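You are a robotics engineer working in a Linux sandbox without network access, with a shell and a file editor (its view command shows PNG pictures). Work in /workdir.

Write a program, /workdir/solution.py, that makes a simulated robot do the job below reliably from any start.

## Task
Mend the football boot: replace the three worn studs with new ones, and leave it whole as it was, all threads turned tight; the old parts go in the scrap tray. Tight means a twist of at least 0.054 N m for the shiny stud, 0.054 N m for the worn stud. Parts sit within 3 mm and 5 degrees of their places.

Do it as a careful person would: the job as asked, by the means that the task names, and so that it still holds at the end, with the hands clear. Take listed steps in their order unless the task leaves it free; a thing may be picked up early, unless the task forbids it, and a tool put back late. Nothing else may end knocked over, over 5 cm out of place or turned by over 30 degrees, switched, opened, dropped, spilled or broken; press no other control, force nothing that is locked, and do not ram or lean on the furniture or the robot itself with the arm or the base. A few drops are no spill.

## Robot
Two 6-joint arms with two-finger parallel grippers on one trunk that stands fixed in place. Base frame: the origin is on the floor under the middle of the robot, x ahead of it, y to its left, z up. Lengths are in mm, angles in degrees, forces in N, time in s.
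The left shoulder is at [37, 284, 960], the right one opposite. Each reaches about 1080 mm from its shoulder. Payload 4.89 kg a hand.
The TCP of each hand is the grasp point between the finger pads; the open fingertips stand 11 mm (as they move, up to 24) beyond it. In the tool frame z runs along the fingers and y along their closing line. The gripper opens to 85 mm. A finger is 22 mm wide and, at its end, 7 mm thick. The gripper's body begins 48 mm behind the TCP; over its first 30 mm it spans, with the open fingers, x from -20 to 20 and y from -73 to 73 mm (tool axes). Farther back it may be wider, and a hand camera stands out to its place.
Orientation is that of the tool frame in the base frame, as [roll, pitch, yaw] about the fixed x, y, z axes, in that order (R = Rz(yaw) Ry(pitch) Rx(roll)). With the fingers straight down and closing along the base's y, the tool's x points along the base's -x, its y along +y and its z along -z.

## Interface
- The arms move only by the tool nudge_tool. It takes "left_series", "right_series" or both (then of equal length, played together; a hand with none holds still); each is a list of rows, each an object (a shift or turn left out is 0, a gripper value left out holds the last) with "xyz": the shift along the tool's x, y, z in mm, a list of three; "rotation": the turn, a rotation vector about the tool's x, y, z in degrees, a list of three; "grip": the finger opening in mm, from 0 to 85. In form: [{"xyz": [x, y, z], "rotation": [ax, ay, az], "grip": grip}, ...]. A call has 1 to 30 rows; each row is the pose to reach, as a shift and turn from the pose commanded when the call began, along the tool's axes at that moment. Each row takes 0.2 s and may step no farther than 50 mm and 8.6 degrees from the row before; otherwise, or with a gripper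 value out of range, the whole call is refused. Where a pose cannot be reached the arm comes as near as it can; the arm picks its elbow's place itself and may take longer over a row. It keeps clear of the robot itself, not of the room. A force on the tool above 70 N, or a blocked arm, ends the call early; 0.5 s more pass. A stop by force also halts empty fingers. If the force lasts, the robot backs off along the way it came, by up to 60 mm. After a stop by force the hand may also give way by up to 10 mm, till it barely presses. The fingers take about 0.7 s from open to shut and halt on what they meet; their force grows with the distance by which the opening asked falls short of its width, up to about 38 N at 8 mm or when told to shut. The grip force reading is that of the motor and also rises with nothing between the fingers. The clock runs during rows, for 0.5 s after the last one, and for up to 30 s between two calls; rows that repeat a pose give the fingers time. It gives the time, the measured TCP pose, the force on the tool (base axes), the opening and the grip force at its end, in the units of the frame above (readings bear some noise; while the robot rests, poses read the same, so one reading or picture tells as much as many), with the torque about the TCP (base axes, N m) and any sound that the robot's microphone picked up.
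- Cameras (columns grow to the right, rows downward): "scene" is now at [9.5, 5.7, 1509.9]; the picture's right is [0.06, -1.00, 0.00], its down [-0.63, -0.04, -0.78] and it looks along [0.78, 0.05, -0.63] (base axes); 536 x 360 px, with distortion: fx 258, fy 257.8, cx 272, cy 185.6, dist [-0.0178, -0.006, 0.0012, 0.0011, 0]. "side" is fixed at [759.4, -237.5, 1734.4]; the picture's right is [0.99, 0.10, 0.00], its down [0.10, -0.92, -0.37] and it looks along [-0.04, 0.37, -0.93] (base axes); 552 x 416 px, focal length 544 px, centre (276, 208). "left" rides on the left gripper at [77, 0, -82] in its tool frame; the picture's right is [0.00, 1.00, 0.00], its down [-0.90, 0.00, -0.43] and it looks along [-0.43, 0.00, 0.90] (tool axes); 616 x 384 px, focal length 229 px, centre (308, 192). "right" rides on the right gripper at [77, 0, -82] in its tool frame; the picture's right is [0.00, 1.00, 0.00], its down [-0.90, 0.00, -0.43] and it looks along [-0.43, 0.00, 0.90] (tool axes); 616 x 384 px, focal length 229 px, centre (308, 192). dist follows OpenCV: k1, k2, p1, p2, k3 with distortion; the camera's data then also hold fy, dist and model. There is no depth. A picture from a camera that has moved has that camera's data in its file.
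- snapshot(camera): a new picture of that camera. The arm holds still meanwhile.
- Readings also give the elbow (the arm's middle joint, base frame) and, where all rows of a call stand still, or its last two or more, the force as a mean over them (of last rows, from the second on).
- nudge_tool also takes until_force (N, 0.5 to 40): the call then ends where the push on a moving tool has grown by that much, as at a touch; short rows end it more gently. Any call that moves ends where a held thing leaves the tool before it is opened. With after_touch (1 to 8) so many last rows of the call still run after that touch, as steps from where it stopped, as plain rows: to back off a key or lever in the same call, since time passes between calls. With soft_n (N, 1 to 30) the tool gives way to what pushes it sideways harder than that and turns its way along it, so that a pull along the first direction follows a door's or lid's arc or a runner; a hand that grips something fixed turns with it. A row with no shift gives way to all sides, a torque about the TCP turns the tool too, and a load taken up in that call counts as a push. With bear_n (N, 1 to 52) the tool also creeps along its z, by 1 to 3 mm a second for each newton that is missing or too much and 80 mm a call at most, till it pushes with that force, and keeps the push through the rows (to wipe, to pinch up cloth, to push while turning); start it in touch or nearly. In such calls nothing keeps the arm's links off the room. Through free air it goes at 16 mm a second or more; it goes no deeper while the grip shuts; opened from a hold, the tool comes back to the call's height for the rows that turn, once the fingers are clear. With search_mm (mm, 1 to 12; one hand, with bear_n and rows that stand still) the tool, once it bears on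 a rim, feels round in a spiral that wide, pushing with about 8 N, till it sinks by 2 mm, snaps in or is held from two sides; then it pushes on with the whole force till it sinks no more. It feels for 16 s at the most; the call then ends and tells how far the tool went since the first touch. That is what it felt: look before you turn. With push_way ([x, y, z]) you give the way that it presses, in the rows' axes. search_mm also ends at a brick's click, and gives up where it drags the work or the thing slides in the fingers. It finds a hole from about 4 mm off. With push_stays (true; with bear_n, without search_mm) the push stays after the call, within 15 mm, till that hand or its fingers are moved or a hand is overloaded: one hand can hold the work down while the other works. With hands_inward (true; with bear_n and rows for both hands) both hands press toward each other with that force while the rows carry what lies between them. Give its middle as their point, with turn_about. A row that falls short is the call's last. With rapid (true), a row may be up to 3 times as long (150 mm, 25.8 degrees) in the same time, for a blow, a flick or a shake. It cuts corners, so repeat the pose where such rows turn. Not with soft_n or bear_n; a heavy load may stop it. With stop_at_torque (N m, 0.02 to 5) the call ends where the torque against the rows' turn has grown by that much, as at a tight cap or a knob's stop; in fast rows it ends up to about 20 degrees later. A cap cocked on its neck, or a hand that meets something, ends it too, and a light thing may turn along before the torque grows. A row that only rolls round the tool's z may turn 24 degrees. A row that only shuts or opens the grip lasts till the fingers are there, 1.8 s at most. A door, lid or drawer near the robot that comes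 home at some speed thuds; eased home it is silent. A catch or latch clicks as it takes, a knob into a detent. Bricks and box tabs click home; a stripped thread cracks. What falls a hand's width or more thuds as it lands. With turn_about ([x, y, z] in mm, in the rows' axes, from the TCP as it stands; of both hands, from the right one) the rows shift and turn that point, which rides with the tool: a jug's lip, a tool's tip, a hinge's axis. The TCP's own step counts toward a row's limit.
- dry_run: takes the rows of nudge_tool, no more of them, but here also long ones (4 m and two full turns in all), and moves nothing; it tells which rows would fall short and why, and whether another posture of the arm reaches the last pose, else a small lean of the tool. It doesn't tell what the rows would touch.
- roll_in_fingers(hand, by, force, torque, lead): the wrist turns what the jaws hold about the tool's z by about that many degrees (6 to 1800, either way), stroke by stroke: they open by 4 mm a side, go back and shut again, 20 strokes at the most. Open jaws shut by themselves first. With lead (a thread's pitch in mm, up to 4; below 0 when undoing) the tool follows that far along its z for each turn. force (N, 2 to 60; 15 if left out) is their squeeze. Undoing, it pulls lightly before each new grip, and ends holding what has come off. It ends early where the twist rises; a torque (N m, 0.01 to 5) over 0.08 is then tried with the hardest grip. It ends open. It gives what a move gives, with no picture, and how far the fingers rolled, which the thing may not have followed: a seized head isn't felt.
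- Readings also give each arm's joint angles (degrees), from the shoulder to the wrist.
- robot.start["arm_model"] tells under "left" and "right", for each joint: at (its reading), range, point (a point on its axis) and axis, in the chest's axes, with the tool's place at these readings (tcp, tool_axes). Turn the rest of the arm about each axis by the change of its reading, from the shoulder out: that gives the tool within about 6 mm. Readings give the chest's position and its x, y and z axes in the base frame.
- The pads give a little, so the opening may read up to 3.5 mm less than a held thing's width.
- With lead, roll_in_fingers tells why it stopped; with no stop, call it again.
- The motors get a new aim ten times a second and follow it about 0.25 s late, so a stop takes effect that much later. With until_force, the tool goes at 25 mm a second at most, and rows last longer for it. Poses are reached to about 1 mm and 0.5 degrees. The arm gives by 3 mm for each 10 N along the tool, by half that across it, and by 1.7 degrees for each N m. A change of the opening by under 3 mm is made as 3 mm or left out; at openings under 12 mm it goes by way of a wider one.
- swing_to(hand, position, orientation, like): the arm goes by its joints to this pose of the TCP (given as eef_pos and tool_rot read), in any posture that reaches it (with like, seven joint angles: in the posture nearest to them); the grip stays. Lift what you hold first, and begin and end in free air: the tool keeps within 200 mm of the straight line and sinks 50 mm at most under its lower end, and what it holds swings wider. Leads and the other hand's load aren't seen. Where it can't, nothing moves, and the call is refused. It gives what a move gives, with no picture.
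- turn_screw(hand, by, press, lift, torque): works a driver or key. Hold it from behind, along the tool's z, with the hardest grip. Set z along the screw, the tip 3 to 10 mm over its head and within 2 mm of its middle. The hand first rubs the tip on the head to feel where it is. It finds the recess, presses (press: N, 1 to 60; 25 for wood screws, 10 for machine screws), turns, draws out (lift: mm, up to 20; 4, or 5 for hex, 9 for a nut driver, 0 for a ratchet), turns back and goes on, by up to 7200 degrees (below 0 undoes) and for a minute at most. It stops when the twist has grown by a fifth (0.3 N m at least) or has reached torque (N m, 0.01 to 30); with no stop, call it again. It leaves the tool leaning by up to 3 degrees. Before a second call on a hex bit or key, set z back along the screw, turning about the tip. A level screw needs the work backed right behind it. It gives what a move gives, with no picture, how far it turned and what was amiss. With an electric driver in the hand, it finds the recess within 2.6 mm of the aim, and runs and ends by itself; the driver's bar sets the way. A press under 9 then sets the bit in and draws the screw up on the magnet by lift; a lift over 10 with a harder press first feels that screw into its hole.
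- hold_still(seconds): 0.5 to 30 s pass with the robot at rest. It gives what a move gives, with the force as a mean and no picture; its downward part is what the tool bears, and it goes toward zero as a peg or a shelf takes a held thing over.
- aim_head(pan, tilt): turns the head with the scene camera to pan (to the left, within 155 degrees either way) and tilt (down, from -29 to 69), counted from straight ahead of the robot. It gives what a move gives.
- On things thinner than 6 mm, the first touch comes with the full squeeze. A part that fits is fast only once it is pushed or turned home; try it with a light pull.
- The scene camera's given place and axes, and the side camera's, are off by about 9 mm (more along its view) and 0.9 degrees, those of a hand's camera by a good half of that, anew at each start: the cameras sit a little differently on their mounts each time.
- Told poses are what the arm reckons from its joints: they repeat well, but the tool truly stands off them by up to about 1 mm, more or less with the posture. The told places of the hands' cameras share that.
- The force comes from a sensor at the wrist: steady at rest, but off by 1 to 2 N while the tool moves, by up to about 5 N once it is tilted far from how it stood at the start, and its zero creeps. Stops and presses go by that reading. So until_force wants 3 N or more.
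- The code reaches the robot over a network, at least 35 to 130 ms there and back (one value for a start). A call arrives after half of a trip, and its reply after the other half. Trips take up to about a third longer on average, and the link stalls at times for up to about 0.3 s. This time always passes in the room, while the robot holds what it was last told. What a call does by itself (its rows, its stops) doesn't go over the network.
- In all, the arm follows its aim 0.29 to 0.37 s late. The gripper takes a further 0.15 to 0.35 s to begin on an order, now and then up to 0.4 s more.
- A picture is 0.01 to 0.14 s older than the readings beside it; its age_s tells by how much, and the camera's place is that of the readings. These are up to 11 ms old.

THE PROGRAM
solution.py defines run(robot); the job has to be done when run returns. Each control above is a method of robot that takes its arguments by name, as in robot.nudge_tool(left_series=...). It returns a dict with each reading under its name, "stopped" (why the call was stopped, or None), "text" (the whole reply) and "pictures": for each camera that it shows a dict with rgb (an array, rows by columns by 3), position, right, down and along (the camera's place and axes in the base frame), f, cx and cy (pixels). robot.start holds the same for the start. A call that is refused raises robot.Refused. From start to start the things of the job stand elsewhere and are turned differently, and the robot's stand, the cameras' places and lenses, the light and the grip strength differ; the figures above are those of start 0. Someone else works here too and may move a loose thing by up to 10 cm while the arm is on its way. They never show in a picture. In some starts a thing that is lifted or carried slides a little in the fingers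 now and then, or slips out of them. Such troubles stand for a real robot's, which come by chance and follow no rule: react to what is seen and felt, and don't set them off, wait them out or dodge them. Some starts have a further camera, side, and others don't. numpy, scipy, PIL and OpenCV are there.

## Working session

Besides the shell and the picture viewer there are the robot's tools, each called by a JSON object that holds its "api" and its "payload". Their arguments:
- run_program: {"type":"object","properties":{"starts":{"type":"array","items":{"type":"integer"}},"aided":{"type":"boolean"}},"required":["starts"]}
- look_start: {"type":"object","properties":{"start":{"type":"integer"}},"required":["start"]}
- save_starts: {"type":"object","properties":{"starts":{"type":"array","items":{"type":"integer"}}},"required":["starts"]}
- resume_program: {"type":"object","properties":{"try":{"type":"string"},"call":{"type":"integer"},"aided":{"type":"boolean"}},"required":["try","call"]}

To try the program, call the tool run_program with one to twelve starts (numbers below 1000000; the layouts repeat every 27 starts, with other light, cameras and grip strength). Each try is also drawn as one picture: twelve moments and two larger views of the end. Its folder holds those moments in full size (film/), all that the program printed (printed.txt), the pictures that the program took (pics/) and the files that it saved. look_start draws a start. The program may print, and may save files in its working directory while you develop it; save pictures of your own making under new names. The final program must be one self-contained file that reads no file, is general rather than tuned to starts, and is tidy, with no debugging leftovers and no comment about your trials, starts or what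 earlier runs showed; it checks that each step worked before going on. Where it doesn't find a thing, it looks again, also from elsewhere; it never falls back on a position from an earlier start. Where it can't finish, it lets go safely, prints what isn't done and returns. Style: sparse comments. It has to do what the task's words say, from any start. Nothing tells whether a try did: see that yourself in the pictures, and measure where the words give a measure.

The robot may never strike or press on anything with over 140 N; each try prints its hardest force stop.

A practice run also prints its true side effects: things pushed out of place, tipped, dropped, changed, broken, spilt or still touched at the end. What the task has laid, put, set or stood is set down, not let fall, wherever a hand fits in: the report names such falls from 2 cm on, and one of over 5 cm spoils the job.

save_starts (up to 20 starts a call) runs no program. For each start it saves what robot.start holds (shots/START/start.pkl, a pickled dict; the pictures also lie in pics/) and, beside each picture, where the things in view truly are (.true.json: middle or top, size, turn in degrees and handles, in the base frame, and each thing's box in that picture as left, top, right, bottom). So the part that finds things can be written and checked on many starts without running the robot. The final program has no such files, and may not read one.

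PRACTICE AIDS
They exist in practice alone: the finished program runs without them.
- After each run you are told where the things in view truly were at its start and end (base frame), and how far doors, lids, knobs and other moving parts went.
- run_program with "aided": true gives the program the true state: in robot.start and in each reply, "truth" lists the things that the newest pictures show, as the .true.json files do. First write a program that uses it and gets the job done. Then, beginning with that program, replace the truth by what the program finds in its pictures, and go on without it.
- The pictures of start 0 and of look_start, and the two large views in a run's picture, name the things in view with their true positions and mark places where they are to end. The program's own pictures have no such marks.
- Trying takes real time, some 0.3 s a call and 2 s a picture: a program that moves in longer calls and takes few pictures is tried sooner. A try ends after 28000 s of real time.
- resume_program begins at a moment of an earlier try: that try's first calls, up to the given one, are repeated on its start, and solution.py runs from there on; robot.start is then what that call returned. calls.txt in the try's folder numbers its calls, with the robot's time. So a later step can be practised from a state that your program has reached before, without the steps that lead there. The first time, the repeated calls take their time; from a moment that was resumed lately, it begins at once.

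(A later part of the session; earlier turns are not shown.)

```bash
cd /workdir; cat src/a_core.py; cat src/e_plan.py
```

```text
"""Replaces the worn studs of a football boot that stands, sole up, on its last."""
import collections
import contextlib
import copy
import functools
import itertools

import cv2
import numpy as np
from scipy.optimize import least_squares
from scipy.spatial.transform import Rotation

UP = np.array([0.0, 0.0, 1.0])
WORN_STUDS = 3
FLATS, HEXAGON, THREAD, PITCH = 16.0, 9.7, 4.8, 0.8     # a stud: across flats, lengths, thread pitch
HOME = 360 * THREAD / PITCH                             # degrees from the thread's start to its end


class Trouble(Exception):
    """A step did not work."""


class NoWay(Trouble):
    """A hand cannot get to a pose; it has not moved."""


# ---------------------------------------------------------------- geometry

def turn(axis, degrees):
    return Rotation.from_rotvec(np.asarray(degrees, float)[..., None] * axis, degrees=True).as_matrix()


def unit(v):
    return v / np.linalg.norm(v, axis=-1, keepdims=True)


def heading(degrees):
    angle = np.radians(degrees)
    return np.stack([np.cos(angle), np.sin(angle), np.zeros_like(angle)], -1)


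def bearing(v):
    return np.degrees(np.arctan2(v[..., 1], v[..., 0]))


def dot(a, b):
    return np.sum(a * b, -1)


def length(v):
    return np.linalg.norm(v, axis=-1)


def grid(*ranges):
    return np.array(list(itertools.product(*ranges)), float)


def angle_between(Ra, Rb):
    return np.degrees(np.arccos(np.clip((np.sum(Ra * Rb, (-2, -1)) - 1) / 2, -1, 1)))


def between(a, b):
    return np.degrees(np.arccos(np.clip(dot(a, b), -1, 1)))


class Thing:
    """A shape at a place."""

    def __init__(self, shape, place, axes, score=0.0):
        self.shape, self.place, self.axes, self.score = shape, place, axes, score

    def at(self, local):
        return self.place + np.asarray(local, float) @ self.axes.T

    def seen_from(self, p, R):
        return Thing(self.shape, (self.place - p) @ R, R.T @ self.axes, self.score)

    def carried_by(self, p, R):
        return Thing(self.shape, p + R @ self.place, R @ self.axes, self.score)


# ---------------------------------------------------------------- the hand

def hand_axes(yaw, pitch=0.0, roll=0.0):
    """Fingers down, the camera on the side opposite to heading(yaw); pitch tips the fingers toward that heading."""
    return turn(UP, yaw) @ turn([0, 1, 0], -pitch) @ turn([1, 0, 0], roll) @ np.diag([-1.0, 1.0, -1.0])


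def fingertip(opening):
    """How far the fingertips stand beyond the TCP; they move on an arc."""
    return float(np.sqrt(57.5 ** 2 - (opening / 2 - 5.7) ** 2) - 33.0)


def finger_boxes(opening, margin=0.0):
    """The fingers and the gripper's body as boxes (x, y, z spans) in the tool's frame."""
    tip, half = fingertip(opening), opening / 2
    boxes = [((-18, 18), (-40, 40), (-92, -48))]
    for x, y, z in (((-11, 11), (half, half + 6.5), (tip - 38, tip)),
                    ((-7, 7), (half + 6.5, half + 11.5), (tip - 38, tip - 7)),
                    ((-13, 13), (half, half + 28), (tip - 52, tip - 40)),
                    ((-17, 17), (half - 4, min(half + 36, 73)), (-62, tip - 52)),
                    ((-17, 17), (half - 4, min(half + 50, 73)), (-92, -62))):
        boxes += [(x, y, z), (x, (-y[1], -y[0]), z)]
    return np.array(boxes, float) + [-margin, margin]


@functools.lru_cache(None)
def hand_balls(opening, spacing):
    """The whole hand, with its camera, as places in the tool's frame and their radii."""
    points = []
    for box in [*finger_boxes(opening), ((-54, -32), (-18, 18), (-120, -80))]:
        steps = (spacing, 2 * spacing, 1.5 * spacing) if box[2][1] > 0 else (max(2 * spacing, 20),) * 3
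        points.append(grid(*(np.linspace(a, b, int(np.ceil((b - a) / step)) + 1) for (a, b), step in zip(box, steps))))
    balls = [(*point, 0) for point in np.vstack(points)]
    balls += [(x, y, z, 3) for x, z in ((60, -86), (80, -77), (88, -90), (95, -103), (75, -113)) for y in (-18, 0, 18)]
    balls += [(45, 0, -117, 13), (60, 0, -112, 13)] + [(0, 0, z, 38) for z in range(-100, -241, -20)]
    return np.array(balls, np.float32)


# ---------------------------------------------------------------- arms

class Arm:
    """One arm: its kinematics, and the pose that it was last told."""

    def __init__(self, robot, side):
        self.robot, self.side = robot, side
        model = robot.start["arm_model"][side]
        joint, axis = np.array(model["point"]), np.array(model["axis"])
        self.base = joint[0] + robot.start["chest position"]
        across = axis[1]
        in_plane = lambda v: np.linalg.norm(v - across * (v @ across))
        self.upper, self.fore = in_plane(joint[3] - joint[1]), in_plane(joint[4] - joint[3])
        self.offset = (joint[5] - joint[0]) @ across
        tool_z = np.array(model["tool_axes"][2])
        self.hand = (model["tcp"] - joint[5]) @ tool_z
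        self.link = abs((joint[6] - joint[5]) @ axis[5])
        self.roll_limit = model["range"][6][1]
        self.lens = np.zeros(6)
        self.calibrated = self.parked = False
        self.held, self.overview = None, []
        self.read(robot.start)
        self.grip = self.width
        self.sync()

    def read(self, reply):
        self.reply = reply
        self.at = np.array(reply[self.side + "_eef_pos"], float)
        self.axes = Rotation.from_euler("xyz", reply[self.side + "_tool_rot"], degrees=True).as_matrix()
        self.force = np.array(reply[self.side + "_contact_force"], float)
        self.torque = np.array(reply[self.side + "_wrist_torque"], float)
        self.width = reply[self.side + "_width"]

    def sync(self):
        self.p, self.R = self.at.copy(), self.axes.copy()

    def posture(self, p, R):
        """Angles (swing, pitch, side, roll), the spare reach in mm, and places along the wrist and forearm."""
        z = R[..., 2]
        wrist = p - self.hand * z
        d = wrist - self.base
        swing = bearing(d) - np.degrees(np.arcsin(np.clip(self.offset / length(d[..., :2]), -1, 1)))
        out, across = heading(swing), heading(swing + 90)
        pitch = np.arctan2(dot(z, out), -z[..., 2])
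        link = np.cos(pitch)[..., None] * out + np.sin(pitch)[..., None] * UP
        roll = np.arctan2(dot(link, R[..., 1]), -dot(link, R[..., 0]))
        bend = wrist - self.link * link
        inner = bend - self.offset * across
        span = length(inner - self.base)
        rise = np.arccos(np.clip((span ** 2 + self.fore ** 2 - self.upper ** 2) / (2 * span * self.fore), -1, 1))[..., None]
        back = unit(self.base - inner)
        forearm = np.cos(rise) * back + np.sin(rise) * np.cross(across, back)
        places = [wrist, (wrist + bend) / 2, bend, (bend + inner) / 2] + [inner + forearm * far for far in range(0, 241, 60)]
        angles = np.stack([swing, *np.degrees([pitch, np.arcsin(np.clip(dot(z, across), -1, 1)), roll])], -1)
        return angles, self.upper + self.fore - span, np.stack(places, -2)

    def reaches(self, p, R, spare=12.0):
        angles, left, _ = self.posture(p, R)
        pitch, side, roll = angles[..., 1], np.abs(angles[..., 2]), np.abs(angles[..., 3])
        return (left > spare) & (side < 68) & (pitch > -45) & (pitch < 95) & (roll < self.roll_limit - 4)

    def line(self, start, goal, step=40.0, swing=7.5):
        """Places and axes along a straight line, turning the way that the wrist's joints allow."""
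        a, b = self.posture(*start)[0], self.posture(*goal)[0]
        count = int(length(goal[0] - start[0]) / step) + 1
        while True:
            share = np.linspace(0, 1, count + 1)[:, None]
            q = (a + (b - a) * share).T
            axes = hand_axes(*q[:3]) @ turn(UP, q[3])
            worst = angle_between(axes[1:], axes[:-1]).max()
            if worst <= swing:
                return (start[0] + (goal[0] - start[0]) * share)[1:], axes[1:]
            count = max(count + 1, int(count * worst / swing))

    def go(self, p, R=None, step=40.0, **options):
        return self.play(list(zip(*self.line((self.p, self.R), (p, self.R if R is None else R), step))), **options)

    def play(self, poses, **options):
        """Runs (place, axes[, opening]) rows; returns why they stopped, or None."""
        for first in range(0, len(poses), 30):
            part, rows = poses[first:first + 30], []
            for pose in part:
                row = {"xyz": (self.R.T @ (pose[0] - self.p)).tolist(),
                       "rotation": Rotation.from_matrix(self.R.T @ pose[1]).as_rotvec(degrees=True).tolist()}
                if len(pose) > 2:
                    row["grip"] = self.grip = float(pose[2])
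                rows.append(row)
            self.read(self.robot.nudge_tool(**{self.side + "_series": rows}, **options))
            if self.reply["stopped"]:
                self.sync()
                return self.reply["stopped"]
            self.p, self.R = part[-1][0].copy(), part[-1][1].copy()
        return None

    def settle(self, p, R):
        """Takes out what is left between the pose wanted and the pose read; the hand must be free of contact."""
        for _ in range(3):
            self.sync()
            if length(p - self.at) < 0.3 and angle_between(R, self.axes) < 0.3:
                break
            self.go(p, R)
        self.p, self.R = p.copy(), R.copy()

    def touch(self, path, R):
        """Follows a path till something is felt; tells whether it was."""
        return self.play([(p, R) for p in path], until_force=4) is not None

        return self.play([(self.p, self.R, opening)])

    def rest(self, seconds=0.6):
        self.read(self.robot.hold_still(seconds=seconds))
        return self.force

    def look(self):
        return View(self.robot.snapshot(camera=self.side)["pictures"][self.side], self)


# ---------------------------------------------------------------- cameras

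class View:
    """A picture with its camera; a hand's camera is corrected by its arm's calibration."""

    def __init__(self, picture, arm=None):
        self.rgb, self.arm = picture["rgb"], arm
        self.told_place = np.array(picture["position"], float)
        told = np.array([picture["right"], picture["down"], picture["along"]], float).T
        self.told_axes = Rotation.from_matrix(told).as_matrix()
        self.focal = np.array([picture["f"], picture.get("fy", picture["f"])])
        self.centre = np.array([picture["cx"], picture["cy"]]) - 0.5
        self.dist = picture.get("dist")
        self.maps = {}
        self.aim(arm.lens if arm else np.zeros(6))
        if arm:
            self.tool, self.opening = (arm.at.copy(), arm.axes.copy()), arm.width

    def aim(self, lens):
        self.maps.pop("open", None)
        self.place = self.told_place + self.told_axes @ lens[:3]
        self.axes = self.told_axes @ Rotation.from_rotvec(lens[3:], degrees=True).as_matrix()

    def pixels(self, points):
        local = (points - self.place) @ self.axes
        return local[..., :2] / np.maximum(local[..., 2:], 1e-3) * self.focal + self.centre

    def rays(self, pixels):
        flat = (np.asarray(pixels, float) - self.centre) / self.focal
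        if self.dist is not None:
            flat = cv2.undistortPoints(flat.reshape(-1, 1, 2), np.eye(3), np.array(self.dist, float)).reshape(flat.shape)
        return unit(np.concatenate([flat, np.ones_like(flat[..., :1])], -1) @ self.axes.T)

    def on_plane(self, pixels, z):
        rays = self.rays(pixels)
        return self.place + rays * ((z - self.place[2]) / np.minimum(rays[..., 2:], -1e-3))

    def shows(self, point, margin=10):
        """Whether a point lies well inside the part of the picture that the fingers leave free."""
        x, y = np.rint(self.pixels(point)).astype(int)
        rows, columns = self.rgb.shape[:2]
        return ((point - self.place) @ self.axes[:, 2] > 40 and 14 <= x < columns - 14 and 14 <= y < rows - 14
                and self.open_area()[y - margin:y + margin + 1, x - margin:x + margin + 1].all())

    def open_area(self):
        """Marks the pixels that the hand's own fingers leave free."""
        if "open" not in self.maps:
            free = np.ones(self.rgb.shape[:2], np.uint8)
            for box in finger_boxes(self.opening, 3.0) if self.arm else ():
                corners = self.tool[0] + grid(*box) @ self.tool[1].T
                cv2.fillConvexPoly(free, cv2.convexHull(np.clip(self.pixels(corners), -3000, 3000).astype(np.int32)), 0)
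            self.maps["open"] = free > 0
        return self.maps["open"]

    def likeness(self, shiny):
        """From -1 to 1: how much each pixel looks like bright steel, or else like a worn stud's dark brown."""
        name = "steel" if shiny else "brown"
        if name not in self.maps:
            rgb = cv2.GaussianBlur(self.rgb.astype(np.float32), (0, 0), 0.6)
            spread, (red, green, blue) = np.ptp(rgb, axis=2), cv2.split(rgb + 1)
            white = np.clip(rgb.min(2) - spread / 2, 0, 255)
            if shiny:
                signs = [(0.28 - spread / (rgb.max(2) + 5)) / 0.12,
                         np.maximum(white - cv2.medianBlur(white.astype(np.uint8), 61), 0) / 35]
            else:
                signs = [(0.75 - blue / red) / 0.15, (green / red - 0.45) / 0.12, (135 - red) / 25]
            self.maps[name] = np.clip(np.min(signs, 0), -1, 1)
        return self.maps[name]

    def edges(self, blur):
        if blur not in self.maps:
            self.maps[blur] = cv2.GaussianBlur(self.edges(0), (0, 0), blur) if blur else edge_field(self.rgb)
        return self.maps[blur]


def edge_field(rgb):
    """Per pixel, the strength of the colour edge, as a vector at twice the angle of its normal."""
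    shade = cv2.GaussianBlur(np.sqrt(rgb.astype(np.float32) / 255), (0, 0), 0.5)
    dx, dy = (cv2.Scharr(shade, -1, a, 1 - a) / 32 for a in (1, 0))
    xx, yy, xy = (cv2.transform(a * b, np.ones((1, 3))) for a, b in ((dx, dx), (dy, dy), (dx, dy)))
    nearby = cv2.GaussianBlur(xx + yy, (0, 0), 1.3) + 0.02 ** 2
    return np.dstack([(xx - yy) / nearby, 2 * xy / nearby])


# ---------------------------------------------------------------- planning

NARROW, HOVER = 28.0, 30.0      # the fingers' usual opening, and the height from which they come down


def leaning_hands(yaws, leans):
    """Hand orientations: each yaw with each lean toward each side."""
    yaw, lean, way = np.vstack([grid(yaws, [lean], range(0, 360, 30) if lean else [0]) for lean in leans]).T
    return turn(heading(way), lean) @ hand_axes(yaw)


def placed(local, P, R):
    return P[:, None].astype(np.float32) + local.astype(np.float32) @ R.transpose(0, 2, 1).astype(np.float32)


def lowest(R, opening):
    """The height of the hand's lowest point over the TCP."""
    balls = hand_balls(opening, 60)
    return (R[:, 2] @ balls[:, :3].T - balls[:, 3]).min(1)


def way_in(R, low=False):
    """The way nearest to straight down that runs along the pads; under something low, the way the fingers point."""
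    return R[..., 2] if low else unit(R[..., 2, 1:2] * R[..., 1] - UP)


def runs(good):
    """For each place in a ring of flags, how many in a row are set from there on."""
    twice = np.r_[good, good, False]
    return np.array([min(np.argmin(twice[k:]), len(good)) for k in range(len(good))])


class Planner:
    """Chooses poses and ways that an arm reaches and that keep off the things on the bench."""

    def __init__(self, bench, arm):
        self.bench, self.arm = bench, arm

    def clearance(self, P, R, opening, spacing=11, skip=(), held=None, table=True):
        balls = hand_balls(round(opening), spacing)
        if held:
            balls = np.vstack([balls, np.c_[held.at(held.shape.hull), np.zeros(len(held.shape.hull))]])
        least = []
        for k in range(0, len(P), 500):
            points = placed(balls[:, :3], P[k:k + 500], R[k:k + 500])
            room = self.bench.room(points, skip)
            room = np.minimum(room, points[..., 2] - self.bench.mat) if table else room
            links = self.arm.posture(P[k:k + 500], R[k:k + 500])[2]
            links = np.minimum(self.bench.room(links, skip), links[..., 2] - self.bench.mat)
            least.append(np.minimum((room - balls[:, 3]).min(1), np.where(links < 60, 2 * (links - 54), 60).min(1)))
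        return np.concatenate(least) if least else np.zeros(0)

    def route(self, goal, opening, margin=12):
        """Straight legs from where the hand is to a pose, with a narrower margin if there is no other way."""
        arm, bench = self.arm, self.bench
        room = lambda P, R: self.clearance(P, R, opening, held=arm.held)

        def free(a, b):
            P, R = arm.line(a, b, 10, 4)
            gaps = room(np.vstack([a[0], P]), np.vstack([a[1][None], R]))
            return arm.reaches(P, R, 2)[2:].all() and gaps.min() >= min(margin, gaps[0] - 1.5, gaps[-1] - 1.5)

        def stations(p, R):
            middle, axes = bench.boot_frame()
            aside = axes[:, 1] * np.sign((p - middle) @ axes[:, 1])
            inward = heading(bearing(arm.base - p))
            P = np.array([p - back * R[:, 2] + away * aside + pull * inward
                          for back, away in ((0, 0), (50, 0), (30, 50), (0, 70)) for pull in (0, 70, 150)])
            heights = bench.mat + 5 * margin, bench.mat + 110, bench.boss + 60, bench.boss + 110
            P = np.unique([np.maximum(P, [-9999, -9999, z]) for z in heights], axis=0)
            P = P.reshape(-1, 3)
            axes = np.broadcast_to(R, (len(P), 3, 3))
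            return [(p, R)] + [(q, R) for q in P[arm.reaches(P, axes) & (room(P, axes) > margin + 2)] if length(q - p) > 15]

        start = (arm.p, arm.R)
        if free(start, goal):
            return [goal]
        outs, ins = stations(*start), stations(*goal)
        leaves = functools.lru_cache(None)(lambda i: i == 0 or free(start, outs[i]))
        arrives = functools.lru_cache(None)(lambda j: j == 0 or free(ins[j], goal))

        def cost(pair):
            way = np.array([start[0], outs[pair[0]][0], ins[pair[1]][0], goal[0]])
            return length(np.diff(way, axis=0)).sum() + (4 * bench.exposure(way).max() if arm.held else 0)

        for i, j in sorted(itertools.product(range(len(outs)), range(len(ins))), key=cost):
            if leaves(i) and arrives(j) and free(outs[i], ins[j]):
                return [outs[i]] * (i > 0) + [ins[j]] + [goal] * (j > 0)
        if margin > 4:
            return self.route(goal, opening, 4)
        raise NoWay("the %s hand finds no free way" % arm.side)

    def viewpoint(self, target, distance, taken, floor, leans=(0, 12, 24, 36)):
        """A pose, above a floor, whose camera sees the target from a side unlike those taken."""
        arm = self.arm
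        R = leaning_hands(range(0, 360, 20), leans)
        sides = R @ [np.sin(np.radians(12)), 0, -np.cos(np.radians(12))]
        cost = 0.04 * np.abs(arm.posture(target, R)[0][:, 3] - arm.posture(arm.p, arm.R)[0][3])
        novelty = np.min([between(sides, other) for other in taken] + [np.full(len(R), 38)], 0)
        cost += 0.3 * between(sides, UP) - novelty
        found = []
        for far in distance * np.array([1, 1.2, 1.45]):
            P = target + far * sides - R @ [77, 0, -82]
            along = np.arange(16, far, 8)
            sight = self.bench.room(target + sides[:, None] * along[:, None]) - np.minimum(0.35 * along - 5, 12)
            high = P[:, 2] + lowest(R, round(arm.width)) > floor
            good = np.flatnonzero(arm.reaches(P, R, 20) & (sight.min(1) > 0) & high & (novelty > 6))
            good = good[self.clearance(P[good], R[good], arm.width, 22, held=arm.held) > 20]
            extra = 40 * far / distance + (self.bench.exposure(P) if arm.held else np.zeros(len(P)))
            found += [(cost[k] + extra[k], (P[k], R[k]), sides[k]) for k in good]
        if not found and max(leans) < 60:
            return self.viewpoint(target, distance, taken, floor, (48, 60, 72))
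        return min(found, key=lambda choice: choice[0], default=(0, None, None))[1:]

    def strokes(self, socket):
        """How to turn a stud from above: (sweep, lowest yaw, the hand's pose at yaw 0 from the stud's foot)."""
        plans, yaws = [], np.arange(0, 360, 4)
        for lean in (0, 8, -8, 14, -14, 20, -20, 26, -26):
            tipped = hand_axes(0, lean)
            corner = np.array([11.0 * np.sign(lean), 0, fingertip(FLATS)])
            p = 2.0 * UP - 6.5 * np.sign(lean) * heading(0) - tipped @ corner
            P, R = socket.place + turn(UP, yaws) @ p, turn(UP, yaws) @ tipped
            good = self.arm.reaches(P + THREAD * UP, R, 14) & self.arm.reaches(P + HOVER * UP, R, 5)
            good &= self.clearance(P, R, NARROW, 5.5, ("boot",)) > 2
            sweeps = 4 * (runs(good) - 1)
            if sweeps.max() >= 68:
                plans.append((min(sweeps.max(), 300) - 3 * abs(lean), (sweeps.max(), yaws[sweeps.argmax()], (p, tipped))))
        return max(plans, key=lambda plan: plan[0], default=(0, None))

    def insertion(self, held, socket, margin):
        """The hand's pose in which a held stud stands on the socket, and how far it can turn from there."""
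        yaws = np.arange(360, 0, -5)
        R = turn(UP, yaws) @ held.axes.T
        P = socket.place + THREAD * UP - R @ held.place
        room = np.minimum(self.clearance(P, R, NARROW, 5.5), 7) - margin
        room[~(self.arm.reaches(P, R, 14) & self.arm.reaches(P + HOVER * UP, R, 6))] = -1
        sideways = np.abs(self.arm.posture(P, R)[0][:, 2])
        plans = [(np.roll(room, -k)[:count + 1].min(), count, k) for count in (9, 12, 16) for k in range(len(yaws))]
        plans = [(2.5 * least ** 0.5 + count / 4 - sideways[k] / 60, count, k) for least, count, k in plans if least > 0]
        if not plans:
            return None
        merit, count, k = max(plans)
        return merit, (P[k], R[k]), 5 * count

    def rate_grasps(self, stud, R, shift, opening, straight, low, most):
        """Merits, places and soundness of grasps that reach down to what a stud lies on; shift is along tool x and y."""
        local = (stud.at(stud.shape.hull) - stud.middle) @ R
        ends = local[..., 1].min(1), local[..., 1].max(1)
        touching = [np.exp(-np.abs(local[..., 1] - end[:, None]) / 0.4) for end in ends]
        contacts = np.array([np.einsum("nk,nkd->nd", w, local) / w.sum(1, keepdims=True) for w in touching])
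        offset = np.c_[contacts[..., 0].mean(0) + shift[:, 0], np.mean(ends, 0) + shift[:, 1], np.zeros(len(R))]
        P = stud.middle + np.einsum("nij,nj->ni", R, offset)
        depth = (stud.level + 0.8 - P[:, 2] - lowest(R, opening)) / R[:, 2, 2]
        P += depth[:, None] * R[:, :, 2]
        gap = (opening - ends[1] + ends[0]) / 2 - np.abs(shift[:, 1])
        cover = np.minimum(depth + fingertip(FLATS) - contacts[..., 2], 11 - np.abs(contacts[..., 0] - offset[:, 0])).min(0)
        merit = np.minimum(cover, 5) + 0.8 * np.minimum(gap, 4.2) - 0.15 * gap - np.abs(shift) @ [0.1, 0.2]
        lack = np.maximum((0.3 if straight else 1.8) - cover, 0) + np.maximum(1.8 - gap, 0)
        if straight:
            slant = between(R[:, :, 2], -stud.axes[:, 2])
            edge = (placed(grid(np.linspace(-11, 11, 12), [0], [fingertip(FLATS)]), P, R) - stud.place) @ stud.axes
            jutting = -edge[..., 2] - np.where(length(edge[..., :2]) < 7.5, 2.4, 5.5)
            merit -= slant / 12 + 0.7 * np.maximum(jutting.max(1) + 1.5, 0)
            lack += np.maximum(jutting, 0).max(1) + np.maximum(slant - 58, 0)
        else:
            merit -= between(unit(contacts[1] - contacts[0]), [0, 1, 0]) / 12 + between(R[:, :, 2], -UP) / 25
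        back, lifted = P - HOVER * way_in(R, low), P + HOVER * UP
        lack += 50 * ~(self.arm.reaches(P, R) & self.arm.reaches(back, R, 5) & self.arm.reaches(lifted, R, 5))
        keep = np.argsort(-(merit - 4 * lack))[:most]
        keep = keep[lack[keep] < 3]
        skip = (stud.support,) if stud.support != "tray" else ()
        room = np.min([self.clearance(at[keep], R[keep], wide, spacing, skip, table=False) for at, wide, spacing in
                       ((P, opening, 4), (P, FLATS + 4, 6), (back, opening, 11))], 0)
        lack = lack[keep] + np.maximum(1.2 - room, 0)
        return keep, merit[keep] + 1.3 * np.minimum(room, 4.5) - 4 * lack, P[keep], lack == 0

    def grasps(self, stud, straight, attempt=0):
        """Grasps of a loose stud, the best first: (merit, place, axes, opening, way in).

        Straight ones close square on the hexagon and leave the thread free to go into a socket.
        Others come from above, or else low from the side."""
        dice, found = np.random.default_rng([stud.tries, attempt]), []
        axis, low = stud.axes[:, 2], attempt > 1
        if straight:
            square = bearing(stud.axes[:, 1]) + np.arange(0, 360, 60) if abs(axis[2]) > 0.95 else bearing(axis) + np.array([0, 180])
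            yaw, pitch, shift = grid(square, range(-64, 65, 4), np.arange(-8, 8.1, 0.5 if len(square) == 2 else 2)).T
            first = hand_axes(yaw, pitch), np.c_[shift, 0 * shift]
        else:
            lean = dice.normal(size=(6000, 3)) * [1, 1, 0] * (6 if low else 16)
            pitch = low * dice.choice([-1, 1], len(lean)) * (18 * attempt + dice.uniform(-14, 4, len(lean)))
            first = turn(lean, 1) @ hand_axes(dice.uniform(0, 360, len(lean)), pitch), dice.normal(size=(len(lean), 2)) * [4, 1]
        for opening in (25, 29) if straight else (25, 29, 33):
            R, shift = first
            for spread in (0,) if straight else (1, 0.6, 0.3, 0):
                keep, merit, P, sound = self.rate_grasps(stud, R, shift, opening, straight, low, 900 if R is first[0] else 400)
                found += [(merit[k], P[k], R[keep[k]], opening, way_in(R[keep[k]], low)) for k in np.flatnonzero(sound)]
                best = np.repeat(keep[np.argsort(-merit)[:25]], 16)
                if not (spread and len(best)):
                    break
                R = turn(dice.normal(size=(len(best), 3)) * [3, 3, 7] * spread, 1) @ R[best]
                shift = shift[best] + dice.normal(size=(len(best), 2)) * [1.5, 0.7] * spread
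        if not (found or straight) and attempt < 4:
            return self.grasps(stud, straight, attempt + 1)
        return sorted(found, key=lambda grasp: -grasp[0])

    def free_places(self):
        """Spots on the mat, the best first, and for each the way that a stud's tip should point for a straight grasp."""
        bench = self.bench
        inside = cv2.distanceTransform(bench.mat_area, cv2.DIST_L2, 5)[::12, ::12]
        spots = np.c_[np.argwhere(inside > 28)[:, ::-1] * 12 + bench.corner, np.full(np.sum(inside > 28), bench.mat)]
        room = bench.room(spots + 5 * UP)
        safety = np.minimum(room, 45) / 5 + np.minimum(inside[inside > 28], 60) / 5 - length(spots - self.arm.p) / 30
        safety -= 8 * sum(length(spots - place) < 25 for place in bench.awkward)
        spots, safety, ways = spots[room > 24], safety[room > 24], np.arange(0, 360, 15)
        good = 0
        for pitch in (-60, -48):
            R = np.tile(hand_axes(ways, pitch), (len(spots), 1, 1))
            P = np.repeat(spots, len(ways), 0) + 10 * UP - 24 * R[:, :, 2]
            free = self.arm.reaches(P, R, 20) & (self.clearance(P, R, NARROW, 22, table=False) > 5)
            good = good + free.reshape(len(spots), len(ways)) / 2
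        merit = (good > 0) * (sum(np.roll(good, k, 1) * (4 - abs(k)) for k in range(-3, 4)) + safety[:, None] + 10)
        best = [k for k in np.argsort(-merit.max(1)) if merit[k].any()][:10]
        return spots[best], heading(ways[merit[best].argmax(1)])

    def tray_places(self):
        """Spots on the tray's floor, the roomiest first."""
        local = grid(range(-32, 33, 8), range(-12, 13, 12), [Bench.TRAY_FLOOR])
        spots = self.bench.boxes["tray"].at(local)
        walls, studs = (self.bench.room(spots + 5 * UP, (skip,)) for skip in ("scrapped", "tray"))
        merit = np.minimum(walls, 16) + 1.5 * np.minimum(studs, 16) + np.abs(local) @ [0.2, -0.1, 0]
        return spots[np.argsort(-merit)[:12]]

    def setting_down(self, spots, ways=None):
        """The pose in which the held stud touches down at one of the spots, if so asked with its tip pointing a way."""
        arm, held, opening = self.arm, self.arm.held, round(self.arm.width + 9)
        R = leaning_hands(range(0, 360, 15), (0, 10, 20, 32, 45))
        under = (R[:, 2] @ held.at(held.shape.hull).T).min(1)
        fall = np.maximum(under - lowest(R, opening), 0)
        choices = []
        for k, spot in enumerate(spots):
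            P = spot - (R @ held.at(held.shape.middle)) * [1, 1, 0] + (fall - under)[:, None] * UP
            cost = 1.5 * fall + between(R[:, :, 2], -UP) / 10 + np.abs(arm.posture(P, R)[0][:, 3]) / 60 + k / 2
            cost += 0 if ways is None else between(R @ held.axes[:, 2], ways[k]) / 3
            good = np.flatnonzero((fall < 10) & arm.reaches(P, R) & arm.reaches(P + (HOVER + 10) * UP, R, 5))
            good = good[np.argsort(cost[good])[:300]]
            room = np.min([self.clearance(P[good] + rise * UP, R[good], opening, 7, held=held, table=False) for rise in (0, HOVER + 10)], 0)
            for j, gap in zip(good[room > 3], room[room > 3]):
                choices.append((cost[j] - min(gap, 8), P[j], R[j]))
        return min(choices, key=lambda choice: choice[0])[1:] if choices else None
```

```bash
cd /workdir; cat src/g_job.py
```

```text
# ---------------------------------------------------------------- the job

class Job:
    def __init__(self, robot):
        self.robot = robot
        self.mishaps = Trouble, robot.Refused, ValueError, IndexError, cv2.error
        self.arms = [Arm(robot, side) for side in ("left", "right")]
        self.arm = self.bench = None
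        self.surveyed = self.inspected = False
        self.lost_at = []

    @property
    def planner(self):
        return Planner(self.bench, self.arm)

    # -- getting about

    def travel(self, goal, opening=None):
        arm = self.arm
        if opening and abs(opening - arm.grip) > 0.5:
            arm.set_grip(opening)
        arm.sync()
        poses, at = [], (arm.p, arm.R)
        for station in self.planner.route(goal, arm.width):
            poses += [*zip(*arm.line(at, station, 25 if arm.held else 40)), station]
            at = station
        arm.parked = False
        stopped = arm.play(poses)
        if arm.held:
            self.check_held()
        if stopped or length(arm.at - goal[0]) > 5:
            raise Trouble("the %s hand did not get through: %s" % (arm.side, stopped))

    def lift(self, height=HOVER):
        arm = self.arm
        if arm.held:
            self.draw(arm.p + np.linspace(0, height, 7)[1:, None] * UP)
        else:
            arm.go(arm.p + height * UP, step=8)

    def draw(self, path):
        """Lifts the held stud from where it sat, but lets go of it if it turns out to be fast."""
        arm = self.arm
        stopped = arm.play([(p, arm.R) for p in path], until_force=10)
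        self.check_held()
        if stopped:
            arm.held = None
            self.lost_at.append(arm.at.copy())
            raise Trouble("a stud does not come free")

    def check_held(self):
        arm = self.arm
        if arm.reply["stopped"]:
            arm.rest(1.0)
        if arm.width < 9:
            arm.held = None
            self.lost_at.append(arm.at.copy())
            raise Trouble("a stud slipped out of the fingers")

    def park(self, arm):
        if not arm.parked:
            self.arm = arm
            self.travel((arm.base * [1, 0.9, 1] + [420, 0, 200], hand_axes(0)))
            arm.parked = True

    def use(self, arm):
        """Makes an arm the working one, with the other out of its way."""
        for other in self.arms:
            if other is not arm:
                self.park(other)
        self.arm = arm
        if not (arm.calibrated and self.surveyed):
            self.survey()

    def nearest_arm(self, place):
        return min(self.arms, key=lambda arm: length(arm.base - place) - 40 * (arm is self.arm))

    # -- looking

    def pictures(self, target, distance, count, floor=0.0):
        views, taken = [], []
        self.bench.enter()
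        for _ in range(count):
            pose, side = self.planner.viewpoint(target, distance, taken, floor)
            if pose:
                taken.append(side)
                with contextlib.suppress(NoWay):
                    self.travel(pose)
                    views.append(self.arm.look())
        return views

    def glance(self):
        """Finds the sole roughly with the head's camera, taking it to lie a little below the shoulders."""
        level = self.arms[0].base[2] - 60
        for pan in (None, 0, -35, 35, -70, 70):
            if pan is not None:
                for arm in self.arms:
                    arm.go(arm.base * [1, 0.9, 1] + [420, 0, 200], hand_axes(0))
                self.robot.aim_head(pan=pan, tilt=40)
            view = View(self.robot.snapshot(camera="scene")["pictures"]["scene"])
            for outline in outlines(tinted(cv2.blur(view.rgb, (3, 3)), "sole from afar"), 1, 2):
                sole = view.on_plane(outline, level)
                wide, long = sorted(cv2.minAreaRect(sole[:, :2].astype(np.float32))[1])
                if 190 < long < 380 and 60 < wide < 190:
                    self.bench = Bench(sole.mean(0))
                    self.bench.sole = sole
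                    self.bench.enter()
                    return
        raise Trouble("the boot is not to be seen")

    def survey(self):
        """Looks the bench over from above; the first time, an arm's camera is calibrated on these pictures."""
        arm, bench = self.arm, self.bench
        fresh = "plate" not in bench.boxes
        if not arm.calibrated:
            arm.set_grip(85)
        middle, axes = bench.boot_frame()
        views = [v for x in (-55, 55) for v in self.pictures(middle + x * axes[:, 0], 250, 3, bench.boss + 60)]
        if len(views) < 3:
            raise Trouble("the %s camera cannot be brought over the boot" % arm.side)
        if fresh:
            bench.sole = bench.find_sole(views)
            middle, axes = bench.boot_frame()
        for x, y in ((60, 130), (-100, 130), (-100, -130), (60, -130)):
            views += self.pictures(middle + axes @ [x, y, -bench.LAST], 300, 2, bench.boss + 45)
        if not arm.calibrated:
            calibrate(arm, views)
        if fresh:
            bench.find_sockets(views)
            bench.find_plate(views)
        else:
            bench.find_boot_again(views)
        for name in ("rack", "tray"):
            bench.find_box(views, name)
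        for view in views:
            view.maps = {}
        arm.overview = views
        bench.find_clutter([view for each in self.arms for view in each.overview])
        bench.enter()
        arm.set_grip(NARROW)
        self.surveyed = True
        print("survey", arm.side, len(views), arm.lens.round(1), "boss %.1f mat %.1f" % (bench.boss, bench.mat), {k: b.place[:2].round() for k, b in bench.boxes.items()}, [(s.state[0], *s.place[:2].round(1)) for s in bench.sockets])  #D

    def look_at_socket(self, socket):
        bench = self.bench
        views = self.pictures(0.7 * socket.place + 0.3 * bench.boot_frame()[0] + 15 * UP, 175, 3)
        bench.track_boot(views, socket.place.copy())
        return views

    def stud_in(self, socket, views):
        """The shiny stud that the views show standing in a socket, if there is one."""
        rough = socket.place + socket.rise() * UP
        near = views_of(views, rough + 10 * UP, 4)
        if near:
            fits = [shape.fit(near, rough, turn(UP, spin), [1, 1, 0.6, 0, 0, 8]) for shape in (NEW, WORN) for spin in (0, 20, 40)]
            stud = max(fits, key=lambda f: f.score)
            print("   stud in: %.2f" % stud.score, stud.shape is NEW, (stud.place - rough).round(1), "flat %.0f" % ((bearing(stud.axes[:, 0]) - socket.flat + 30) % 60 - 30))  #D
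            return stud if stud.shape is NEW and stud.score > 0.6 and length(stud.place - rough) < 5 else None

    def tray(self):
        if "tray" not in self.bench.boxes:
            raise Trouble("the tray has not been seen")
        return self.bench.boxes["tray"]

    def look_at_tray(self):
        views = []
        for distance in (220, 330):
            views += self.pictures(self.tray().place + 25 * UP, distance, 2)
            if views and self.bench.find_box(views, "tray"):
                return self.bench.enter()
        raise Trouble("the tray is not where it was")

    def look_for_loose(self, place, radius, views):
        bench = self.bench
        if len(views) > 1:
            for name in ("rack", "tray"):
                if name not in bench.boxes or length(bench.boxes[name].place - place) < radius + 170:
                    bench.find_box(views, name)
            return bench.find_loose(views, place, radius)
        return []

    def look_around(self, place):
        along = self.bench.boot_frame()[1][:, 0]
        self.use(self.nearest_arm(place))
        views = [view for x in (-45, 45) for view in self.pictures(place + x * along + 20 * UP, 220, 3)]
        return self.look_for_loose(place, 135, views)

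    def look_for_lost(self):
        """Looks on the boot and on the table below where a stud was lost."""
        bench, place = self.bench, self.lost_at.pop()
        known = len(bench.loose)
        for level in (bench.boss, bench.mat):
            spot = np.r_[place[:2], level]
            if len(bench.loose) <= known and (level == bench.mat or length(bench.sole - spot).min() < 70):
                self.look_around(spot)

    def search(self, shape):
        """Looks around the rack or in the tray, then all round the boot and on it."""
        bench = self.bench
        middle, axes = bench.boot_frame()
        if shape is WORN and not self.wanted(shape):
            self.count_scrapped()
        places = [bench.boxes["rack"].place] if "rack" in bench.boxes and shape is NEW else []
        places += [middle + axes @ [x, y, -bench.LAST] for x, y in
                   ((0, -130), (-150, -100), (-150, 100), (0, 130), (150, 100), (150, -100))]
        for place in places + [middle]:
            if self.wanted(shape) or shape is WORN and not self.strays():
                return
            self.look_around(place)
        if not self.wanted(shape):
            bench.phantoms, bench.bar = [], max(bench.bar - 0.04, 0.45)
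            raise Trouble("no %s stud is to be seen" % ("new" if shape is NEW else "worn"))

    def wanted(self, shape):
        return [stud for stud in self.bench.loose if stud.shape is shape]

    def strays(self):
        """How many worn studs are out of the boot, but not in the tray."""
        return max(sum(s.mended and s.state != "worn" for s in self.bench.sockets) - len(self.bench.scrapped), 0)

    def count_scrapped(self):
        bench = self.bench
        self.use(self.nearest_arm(self.tray().place))
        self.look_at_tray()
        tray = self.tray()
        found = bench.find_loose(self.pictures(tray.place + 25 * UP, 150, 4), tray.place, 75)
        bench.scrapped = [(s.middle - tray.place) @ tray.axes for s in found if s.shape is WORN and s.support == "tray"]

    def look_at_held(self, straight=False):
        arm = self.arm
        held = fit_held_stud(arm.look(), arm.held, straight)
        print("   held %.2f w%.1f" % (held.score, arm.width), held.place.round(1), held.axes[:, 2].round(2), "moved", (held.place - arm.held.place).round(1), "%.0f" % between(held.axes[:, 2], arm.held.axes[:, 2]))  #D
        seen = held.score > (0.3 if straight else 0.4)
        if seen:
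            arm.held = held
        return seen

    # -- picking up and setting down

    def ease(self, stud, arm, socket):
        """How good a choice a loose stud is for an arm."""
        self.bench.enter(stud)
        grasps = Planner(self.bench, arm).grasps(stud, False)
        ease = grasps[0][0] + 12 * bool(socket and self.straight_grasp(stud, arm, socket)) if grasps else -25
        ease += 25 * min(stud.score, 0.8) + 15 * (stud.support == "boot") - 3 * stud.tries
        return ease + 2 * (arm is self.arm) - length(arm.base - stud.middle) / 30

    def choose_loose(self, shape, socket=None):
        """Picks the stud that is easiest to get at, and looks at it closely."""
        bench = self.bench
        for _ in range(6):
            self.search(shape)
            if not self.wanted(shape):
                break
            stud, arm = max(itertools.product(self.wanted(shape), self.arms), key=lambda pair: self.ease(*pair, socket))
            self.use(arm)
            views = self.pictures(stud.middle + 8 * UP, 150, 3)
            near = [s for s in self.look_for_loose(stud.middle, 50, views) if length(s.middle - stud.middle) < 25]
            sure = [s for s in near if s.score > bench.bar + 0.07]
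            found = [s for s in sure if s.shape is shape]
            if found:
                return min(found, key=lambda s: length(s.middle - stud.middle))
            bench.phantoms.append(stud.middle)
            bench.loose = [s for s in bench.loose if s in sure or s is not stud and s not in near]
        raise Trouble("no stud is where it was seen")

    def straight_grasp(self, stud, arm, socket):
        """The best grasp from which the stud can go straight into the socket."""
        planner, kinds = Planner(self.bench, arm), {}
        self.bench.enter(stud)
        for grasp in planner.grasps(stud, True):
            kinds.setdefault(round(15 * stud.axes[:, 2] @ grasp[2][:, 0]), grasp)
        self.bench.enter(socket)
        plans = [(planner.insertion(stud.seen_from(*grasp[1:3]), socket, 1.5), grasp) for grasp in kinds.values()]
        return max(((plan[0] + grasp[0], grasp) for plan, grasp in plans if plan), key=lambda pair: pair[0], default=(0, None))[1]

    def pick_up(self, stud, grasp=None):
        arm, bench = self.arm, self.bench
        bench.enter(stud)
        grasp = grasp or next(iter(self.planner.grasps(stud, False)), None)
        stud.tries += 1
        bench.awkward.append(stud.middle)
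        if not grasp:
            raise Trouble("the fingers find no room beside a stud")
        _, p, R, opening, way = grasp
        bench.enter()
        self.travel((p - HOVER * way, R), opening)
        arm.settle(p - HOVER * way, R)
        touched = arm.touch(p + np.r_[-HOVER:-4:2, -4:4.1][:, None] * way, R)
        short = (p - arm.at) @ way
        print("pick %s lean %.0f open %d short %.1f" % (stud.middle.round(1), between(R[:, 2], -UP), opening, short), touched, arm.force)  #D
        if short < 2.5:
            arm.go(arm.p - (0.9 if touched else 2) * way)
            arm.play([(arm.p, arm.R, 0), (arm.p, arm.R)])
        if short >= 2.5 or not 11.5 < arm.width < 25.5:
            bench.phantoms += [stud.middle] * (arm.width < 9)
            arm.set_grip(opening)
            arm.go(p - HOVER * way, step=8)
            raise Trouble("the fingers did not get round a stud")
        arm.held = stud.seen_from(arm.at, arm.axes)
        bench.loose = [s for s in bench.loose if s is not stud]
        bench.enter()
        self.draw(arm.p + 3 * UP - np.linspace(0, HOVER, 7)[:, None] * way)

    def set_down(self, pose, early=11):
        """Lowers the held stud till it touches and lets go; returns it as it lies, or None if something is in the way."""
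        arm, (p, R) = self.arm, pose
        self.travel((p + (HOVER + 10) * UP, R))
        touched = arm.touch(p + np.r_[HOVER + 10:6:-3, 6:-10:-1][:, None] * UP, R)
        self.check_held()
        print("set down", touched, "%.1f" % (arm.at[2] - p[2]), arm.at)  #D
        if arm.at[2] > p[2] + early:
            return self.lift(20)
        stud, arm.held = arm.held.carried_by(arm.at, arm.axes), None
        arm.go(arm.p + 0.4 * touched * UP)
        arm.play([(arm.p, arm.R, round(arm.width + 9)), (arm.p, arm.R), (arm.p, arm.R)])
        arm.go(arm.p - HOVER * way_in(R), step=6)
        return stud

    def lay_out(self):
        """Lays the held stud on a free part of the mat, so that it can be taken straight."""
        bench = self.bench
        for _ in range(3):
            bench.enter()
            pose = self.planner.setting_down(*self.planner.free_places())
            stud = pose and self.set_down(pose)
            if stud:
                stud.score = 1.0
                return bench.loose.append(bench.lying(stud, "table", bench.mat))
            bench.awkward += [np.r_[pose[0][:2], bench.mat]] * 2 if pose else []
        raise Trouble("the mat has no free place")

    def scrap(self):
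        """Sets the held stud down in the tray: beside the others, or failing that among them."""
        bench = self.bench
        for attempt in range(3):
            self.look_at_tray()
            spots = self.planner.tray_places()[attempt:]
            if attempt == 2:
                bench.blocks.pop("scrapped", None)
            pose = self.planner.setting_down(spots)
            stud = pose and self.set_down(pose, 18 if attempt == 2 else 11)
            if stud:
                return bench.scrapped.append((stud.at(stud.shape.middle) - self.tray().place) @ self.tray().axes)
            self.look_at_held()
        raise Trouble("the hand does not get into the tray")

    # -- the steps

    def stroke_plan(self, arm, socket):
        self.bench.enter(socket)
        return Planner(self.bench, arm).strokes(socket)

    def turning_arm(self, socket, to_tray):
        """The arm that turns a stud best, and if so asked can then take it to the tray."""
        choices = []
        for arm in self.arms:
            merit, plan = self.stroke_plan(arm, socket)
            if plan and to_tray and "tray" in self.bench.boxes:
                arm.held = Thing(WORN, np.zeros(3), np.eye(3)).seen_from(*plan[2])
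                planner = Planner(self.bench, arm)
                merit -= 0 if planner.setting_down(planner.tray_places()[:3]) else 500
                arm.held = None
            choices += [(merit + 40 * (arm is self.arm), arm)] if plan else []
        if not choices:
            raise Trouble("neither hand gets at a stud in the boot")
        return max(choices, key=lambda choice: choice[0])[1]

    def take_hold(self, socket, sense):
        plan = self.stroke_plan(self.arm, socket)[1]
        if not plan:
            raise Trouble("the hand does not get at a stud in the boot")
        strokes = Strokes(self.arm, socket, plan, sense)
        print("strokes", self.arm.side, socket.place.round(1), "sweep %d lean %.0f" % (plan[0], between(plan[2][1][:, 2], -UP)), "t", self.arm.reply["time"])  #D
        self.bench.enter()
        self.travel(strokes.pose(HOVER), NARROW - 2)
        strokes.take_hold()
        return strokes

    def carry_off(self, socket):
        """Lifts the free stud in the fingers off its socket."""
        arm = self.arm
        stud = socket.stud()
        stud.place = stud.place + 2.4 * UP
        arm.held, socket.state, socket.turns_in = stud.seen_from(arm.at, arm.axes), "empty", 0
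        arm.set_grip(0)
        self.lift()

    def take_out(self, socket):
        self.use(self.turning_arm(socket, True))
        self.look_at_socket(socket)
        self.take_hold(socket, 1).undo()
        print("out at %.0f" % socket.turns_in)  #D
        self.carry_off(socket)
        self.scrap()

    def clear_away(self):
        if not self.wanted(WORN):
            return self.search(WORN)
        self.pick_up(self.choose_loose(WORN))
        self.look_at_held()
        self.scrap()

    def supply(self, socket):
        """Starts a new stud in a socket, or first lays it where it can be taken straight."""
        stud = self.choose_loose(NEW, socket)
        if self.straight_grasp(stud, self.arm, socket):
            standing = self.stud_in(socket, self.look_at_socket(socket))
            if standing and self.bench.enter_in_socket(standing):
                return
        grasp = self.straight_grasp(stud, self.arm, socket)
        self.pick_up(stud, grasp)
        if grasp:
            self.bench.awkward.pop()
            self.start_thread(socket)
        else:
            self.look_at_held()
            self.lay_out()

    def hover(self, socket):
        """Brings the held stud upright over a socket; gives the pose in which it touches, and the room to turn."""
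        self.bench.enter(socket)
        plan = self.planner.insertion(self.arm.held, socket, 0.5)
        self.bench.enter()
        if not plan:
            raise Trouble("a new stud sits badly in the fingers")
        _, (p, R), sweep = plan
        self.travel((p + HOVER * UP, R))
        return p, R, sweep

    def start_thread(self, socket):
        """Sets the held stud on a socket and turns it till a pull shows that it has taken; feels around if it has not."""
        arm = self.arm
        self.hover(socket)
        if not self.look_at_held(True):
            raise Trouble("a new stud is not to be seen in the fingers")
        p, R, sweep = self.hover(socket)
        arm.settle(p + HOVER * UP, R)
        unloaded, above = arm.rest()[2], HOVER
        for shift in [0 * UP] + [3.4 * heading(bearing(R[:, 1]) + 90 + side) for side in (0, 180, 60, 240, 120, 300)]:
            aim = p + shift
            touched = arm.touch(aim + np.r_[above:6:-3, 5:-5.5:-0.8][:, None] * UP, R)
            self.check_held()
            print("insert", shift.round(), touched, (arm.at - aim).round(1), "sweep", sweep, "lean %.0f" % between(R[:, 2], -UP), arm.force)  #D
            if not touched or arm.at[2] > aim[2] + 6.5:
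                break
            start, above = arm.at - 0.5 * UP - socket.place, 9
            path = [(socket.place + turn(UP, -by) @ start - by * PITCH / 360 * UP, turn(UP, -by) @ R) for by in range(0, sweep + 1, 5)]
            stopped = arm.play(path)
            self.check_held()
            if holds_fast(arm, unloaded):
                socket.state, socket.turns_in = "started", angle_between(R, arm.axes)
                socket.flat, arm.held = bearing((arm.axes @ arm.held.axes)[:, 0]), None
                arm.set_grip(NARROW)
                return self.lift()
            if stopped:
                break
            arm.play([(at + 6 * UP, axes) for at, axes in path[::-1]])
        self.lift()
        raise Trouble("a new stud does not take the thread")

    def drive_home(self, socket):
        self.use(self.turning_arm(socket, False))
        stud = self.stud_in(socket, self.look_at_socket(socket))
        if not stud:
            socket.state, socket.turns_in = "empty", 0
            self.lost_at.append(socket.place.copy())
            raise Trouble("a new stud did not stay in its socket")
        socket.place, socket.flat = np.r_[stud.place[:2], socket.place[2]], bearing(stud.axes[:, 0])
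        if self.take_hold(socket, -1).drive_home():
            print("tight at %.0f" % socket.turns_in)  #D
            socket.state, socket.turns_in = "sound", HOME
            self.arm.set_grip(NARROW - 2)
            self.lift()
        else:
            self.carry_off(socket)
            self.start_thread(socket)

    def inspect(self):
        """Sees that each socket holds a shiny stud, and that the worn ones lie in the tray."""
        for socket in (s for s in self.bench.sockets if s.mended):
            if not self.stud_in(socket, self.look_at_socket(socket)):
                raise Trouble("a new stud is not to be seen in its socket")
        self.count_scrapped()
        self.inspected = not self.strays()

    def open_steps(self):
        """What is still to be done, the most pressing first, each as a method and its arguments."""
        if not self.bench:
            return [(self.glance,)]
        if not self.surveyed:
            nearest = self.nearest_arm(self.bench.boot_frame()[0])
            return [(self.use, arm) for arm in sorted(self.arms, key=lambda arm: arm is not nearest)]
        sockets = sorted(self.bench.sockets, key=lambda socket: -socket.place[0])
        steps = [(self.drive_home, s) for s in sockets if s.state == "started"]
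        steps += [(self.look_for_lost,)] * bool(self.lost_at) + [(self.clear_away,)] * bool(self.strays())
        steps += [(self.take_out, s) for s in sockets if s.state == "worn"]
        steps += [(self.supply, s) for s in sockets if s.state == "empty"]
        return steps or [(self.inspect,)] * (not self.inspected)

    def free_hand(self):
        """Lets go safely, whatever the hand was doing."""
        arm = self.arm
        arm.rest(0.5)
        arm.sync()
        if arm.held and arm.width > 9:
            try:
                return self.lay_out()
            except self.mishaps as trouble:
                print("Trouble:", trouble)
            if arm.held:
                arm.touch(arm.p - np.arange(3, 400, 3)[:, None] * UP, arm.R)
        if arm.held:
            self.lost_at.append(arm.at.copy())
        arm.held = None
        if arm.width < NARROW - 3:
            arm.set_grip(NARROW)
        if arm.p[2] < self.bench.boss + 60:
            self.lift()

    def work(self):
        """Takes the steps one by one; one that keeps failing is put off, and in the end given up."""
        setbacks = collections.Counter()
        for _ in range(70):
            step = min(self.open_steps(), key=lambda step: setbacks[step] // 2, default=None)
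            if not step or setbacks[step] >= 6:
                return
            self.begin(step)  #D
            try:
                step[0](*step[1:])
            except self.mishaps as trouble:
                print("Trouble:", trouble)
                isinstance(trouble, Trouble) or __import__("traceback").print_exc(file=__import__("sys").stdout)  #D
                setbacks[step] += 1
                self.surveyed = False
                if self.arm:
                    self.free_hand()

    def left_to_do(self):
        if not (self.bench and self.bench.sockets):
            return ["the worn studs were not found"]
        words = {"worn": "a worn stud is still in the boot", "empty": "a socket is empty", "started": "a new stud is not tight"}
        left = [words[s.state] for s in self.bench.sockets if s.state in words] + ["a worn stud is not in the tray"] * self.strays()
        return left or ["the last look did not bear the work out"] * (not self.inspected)


def run(robot):
    job = Job(robot)
    job.work()
    for arm in job.arms if job.bench else ():
        try:
            job.park(arm)
        except job.mishaps as trouble:
            print("Trouble:", trouble)
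    left = job.left_to_do()
    print("Not done: " + "; ".join(left) if left else "The boot is mended.")
```

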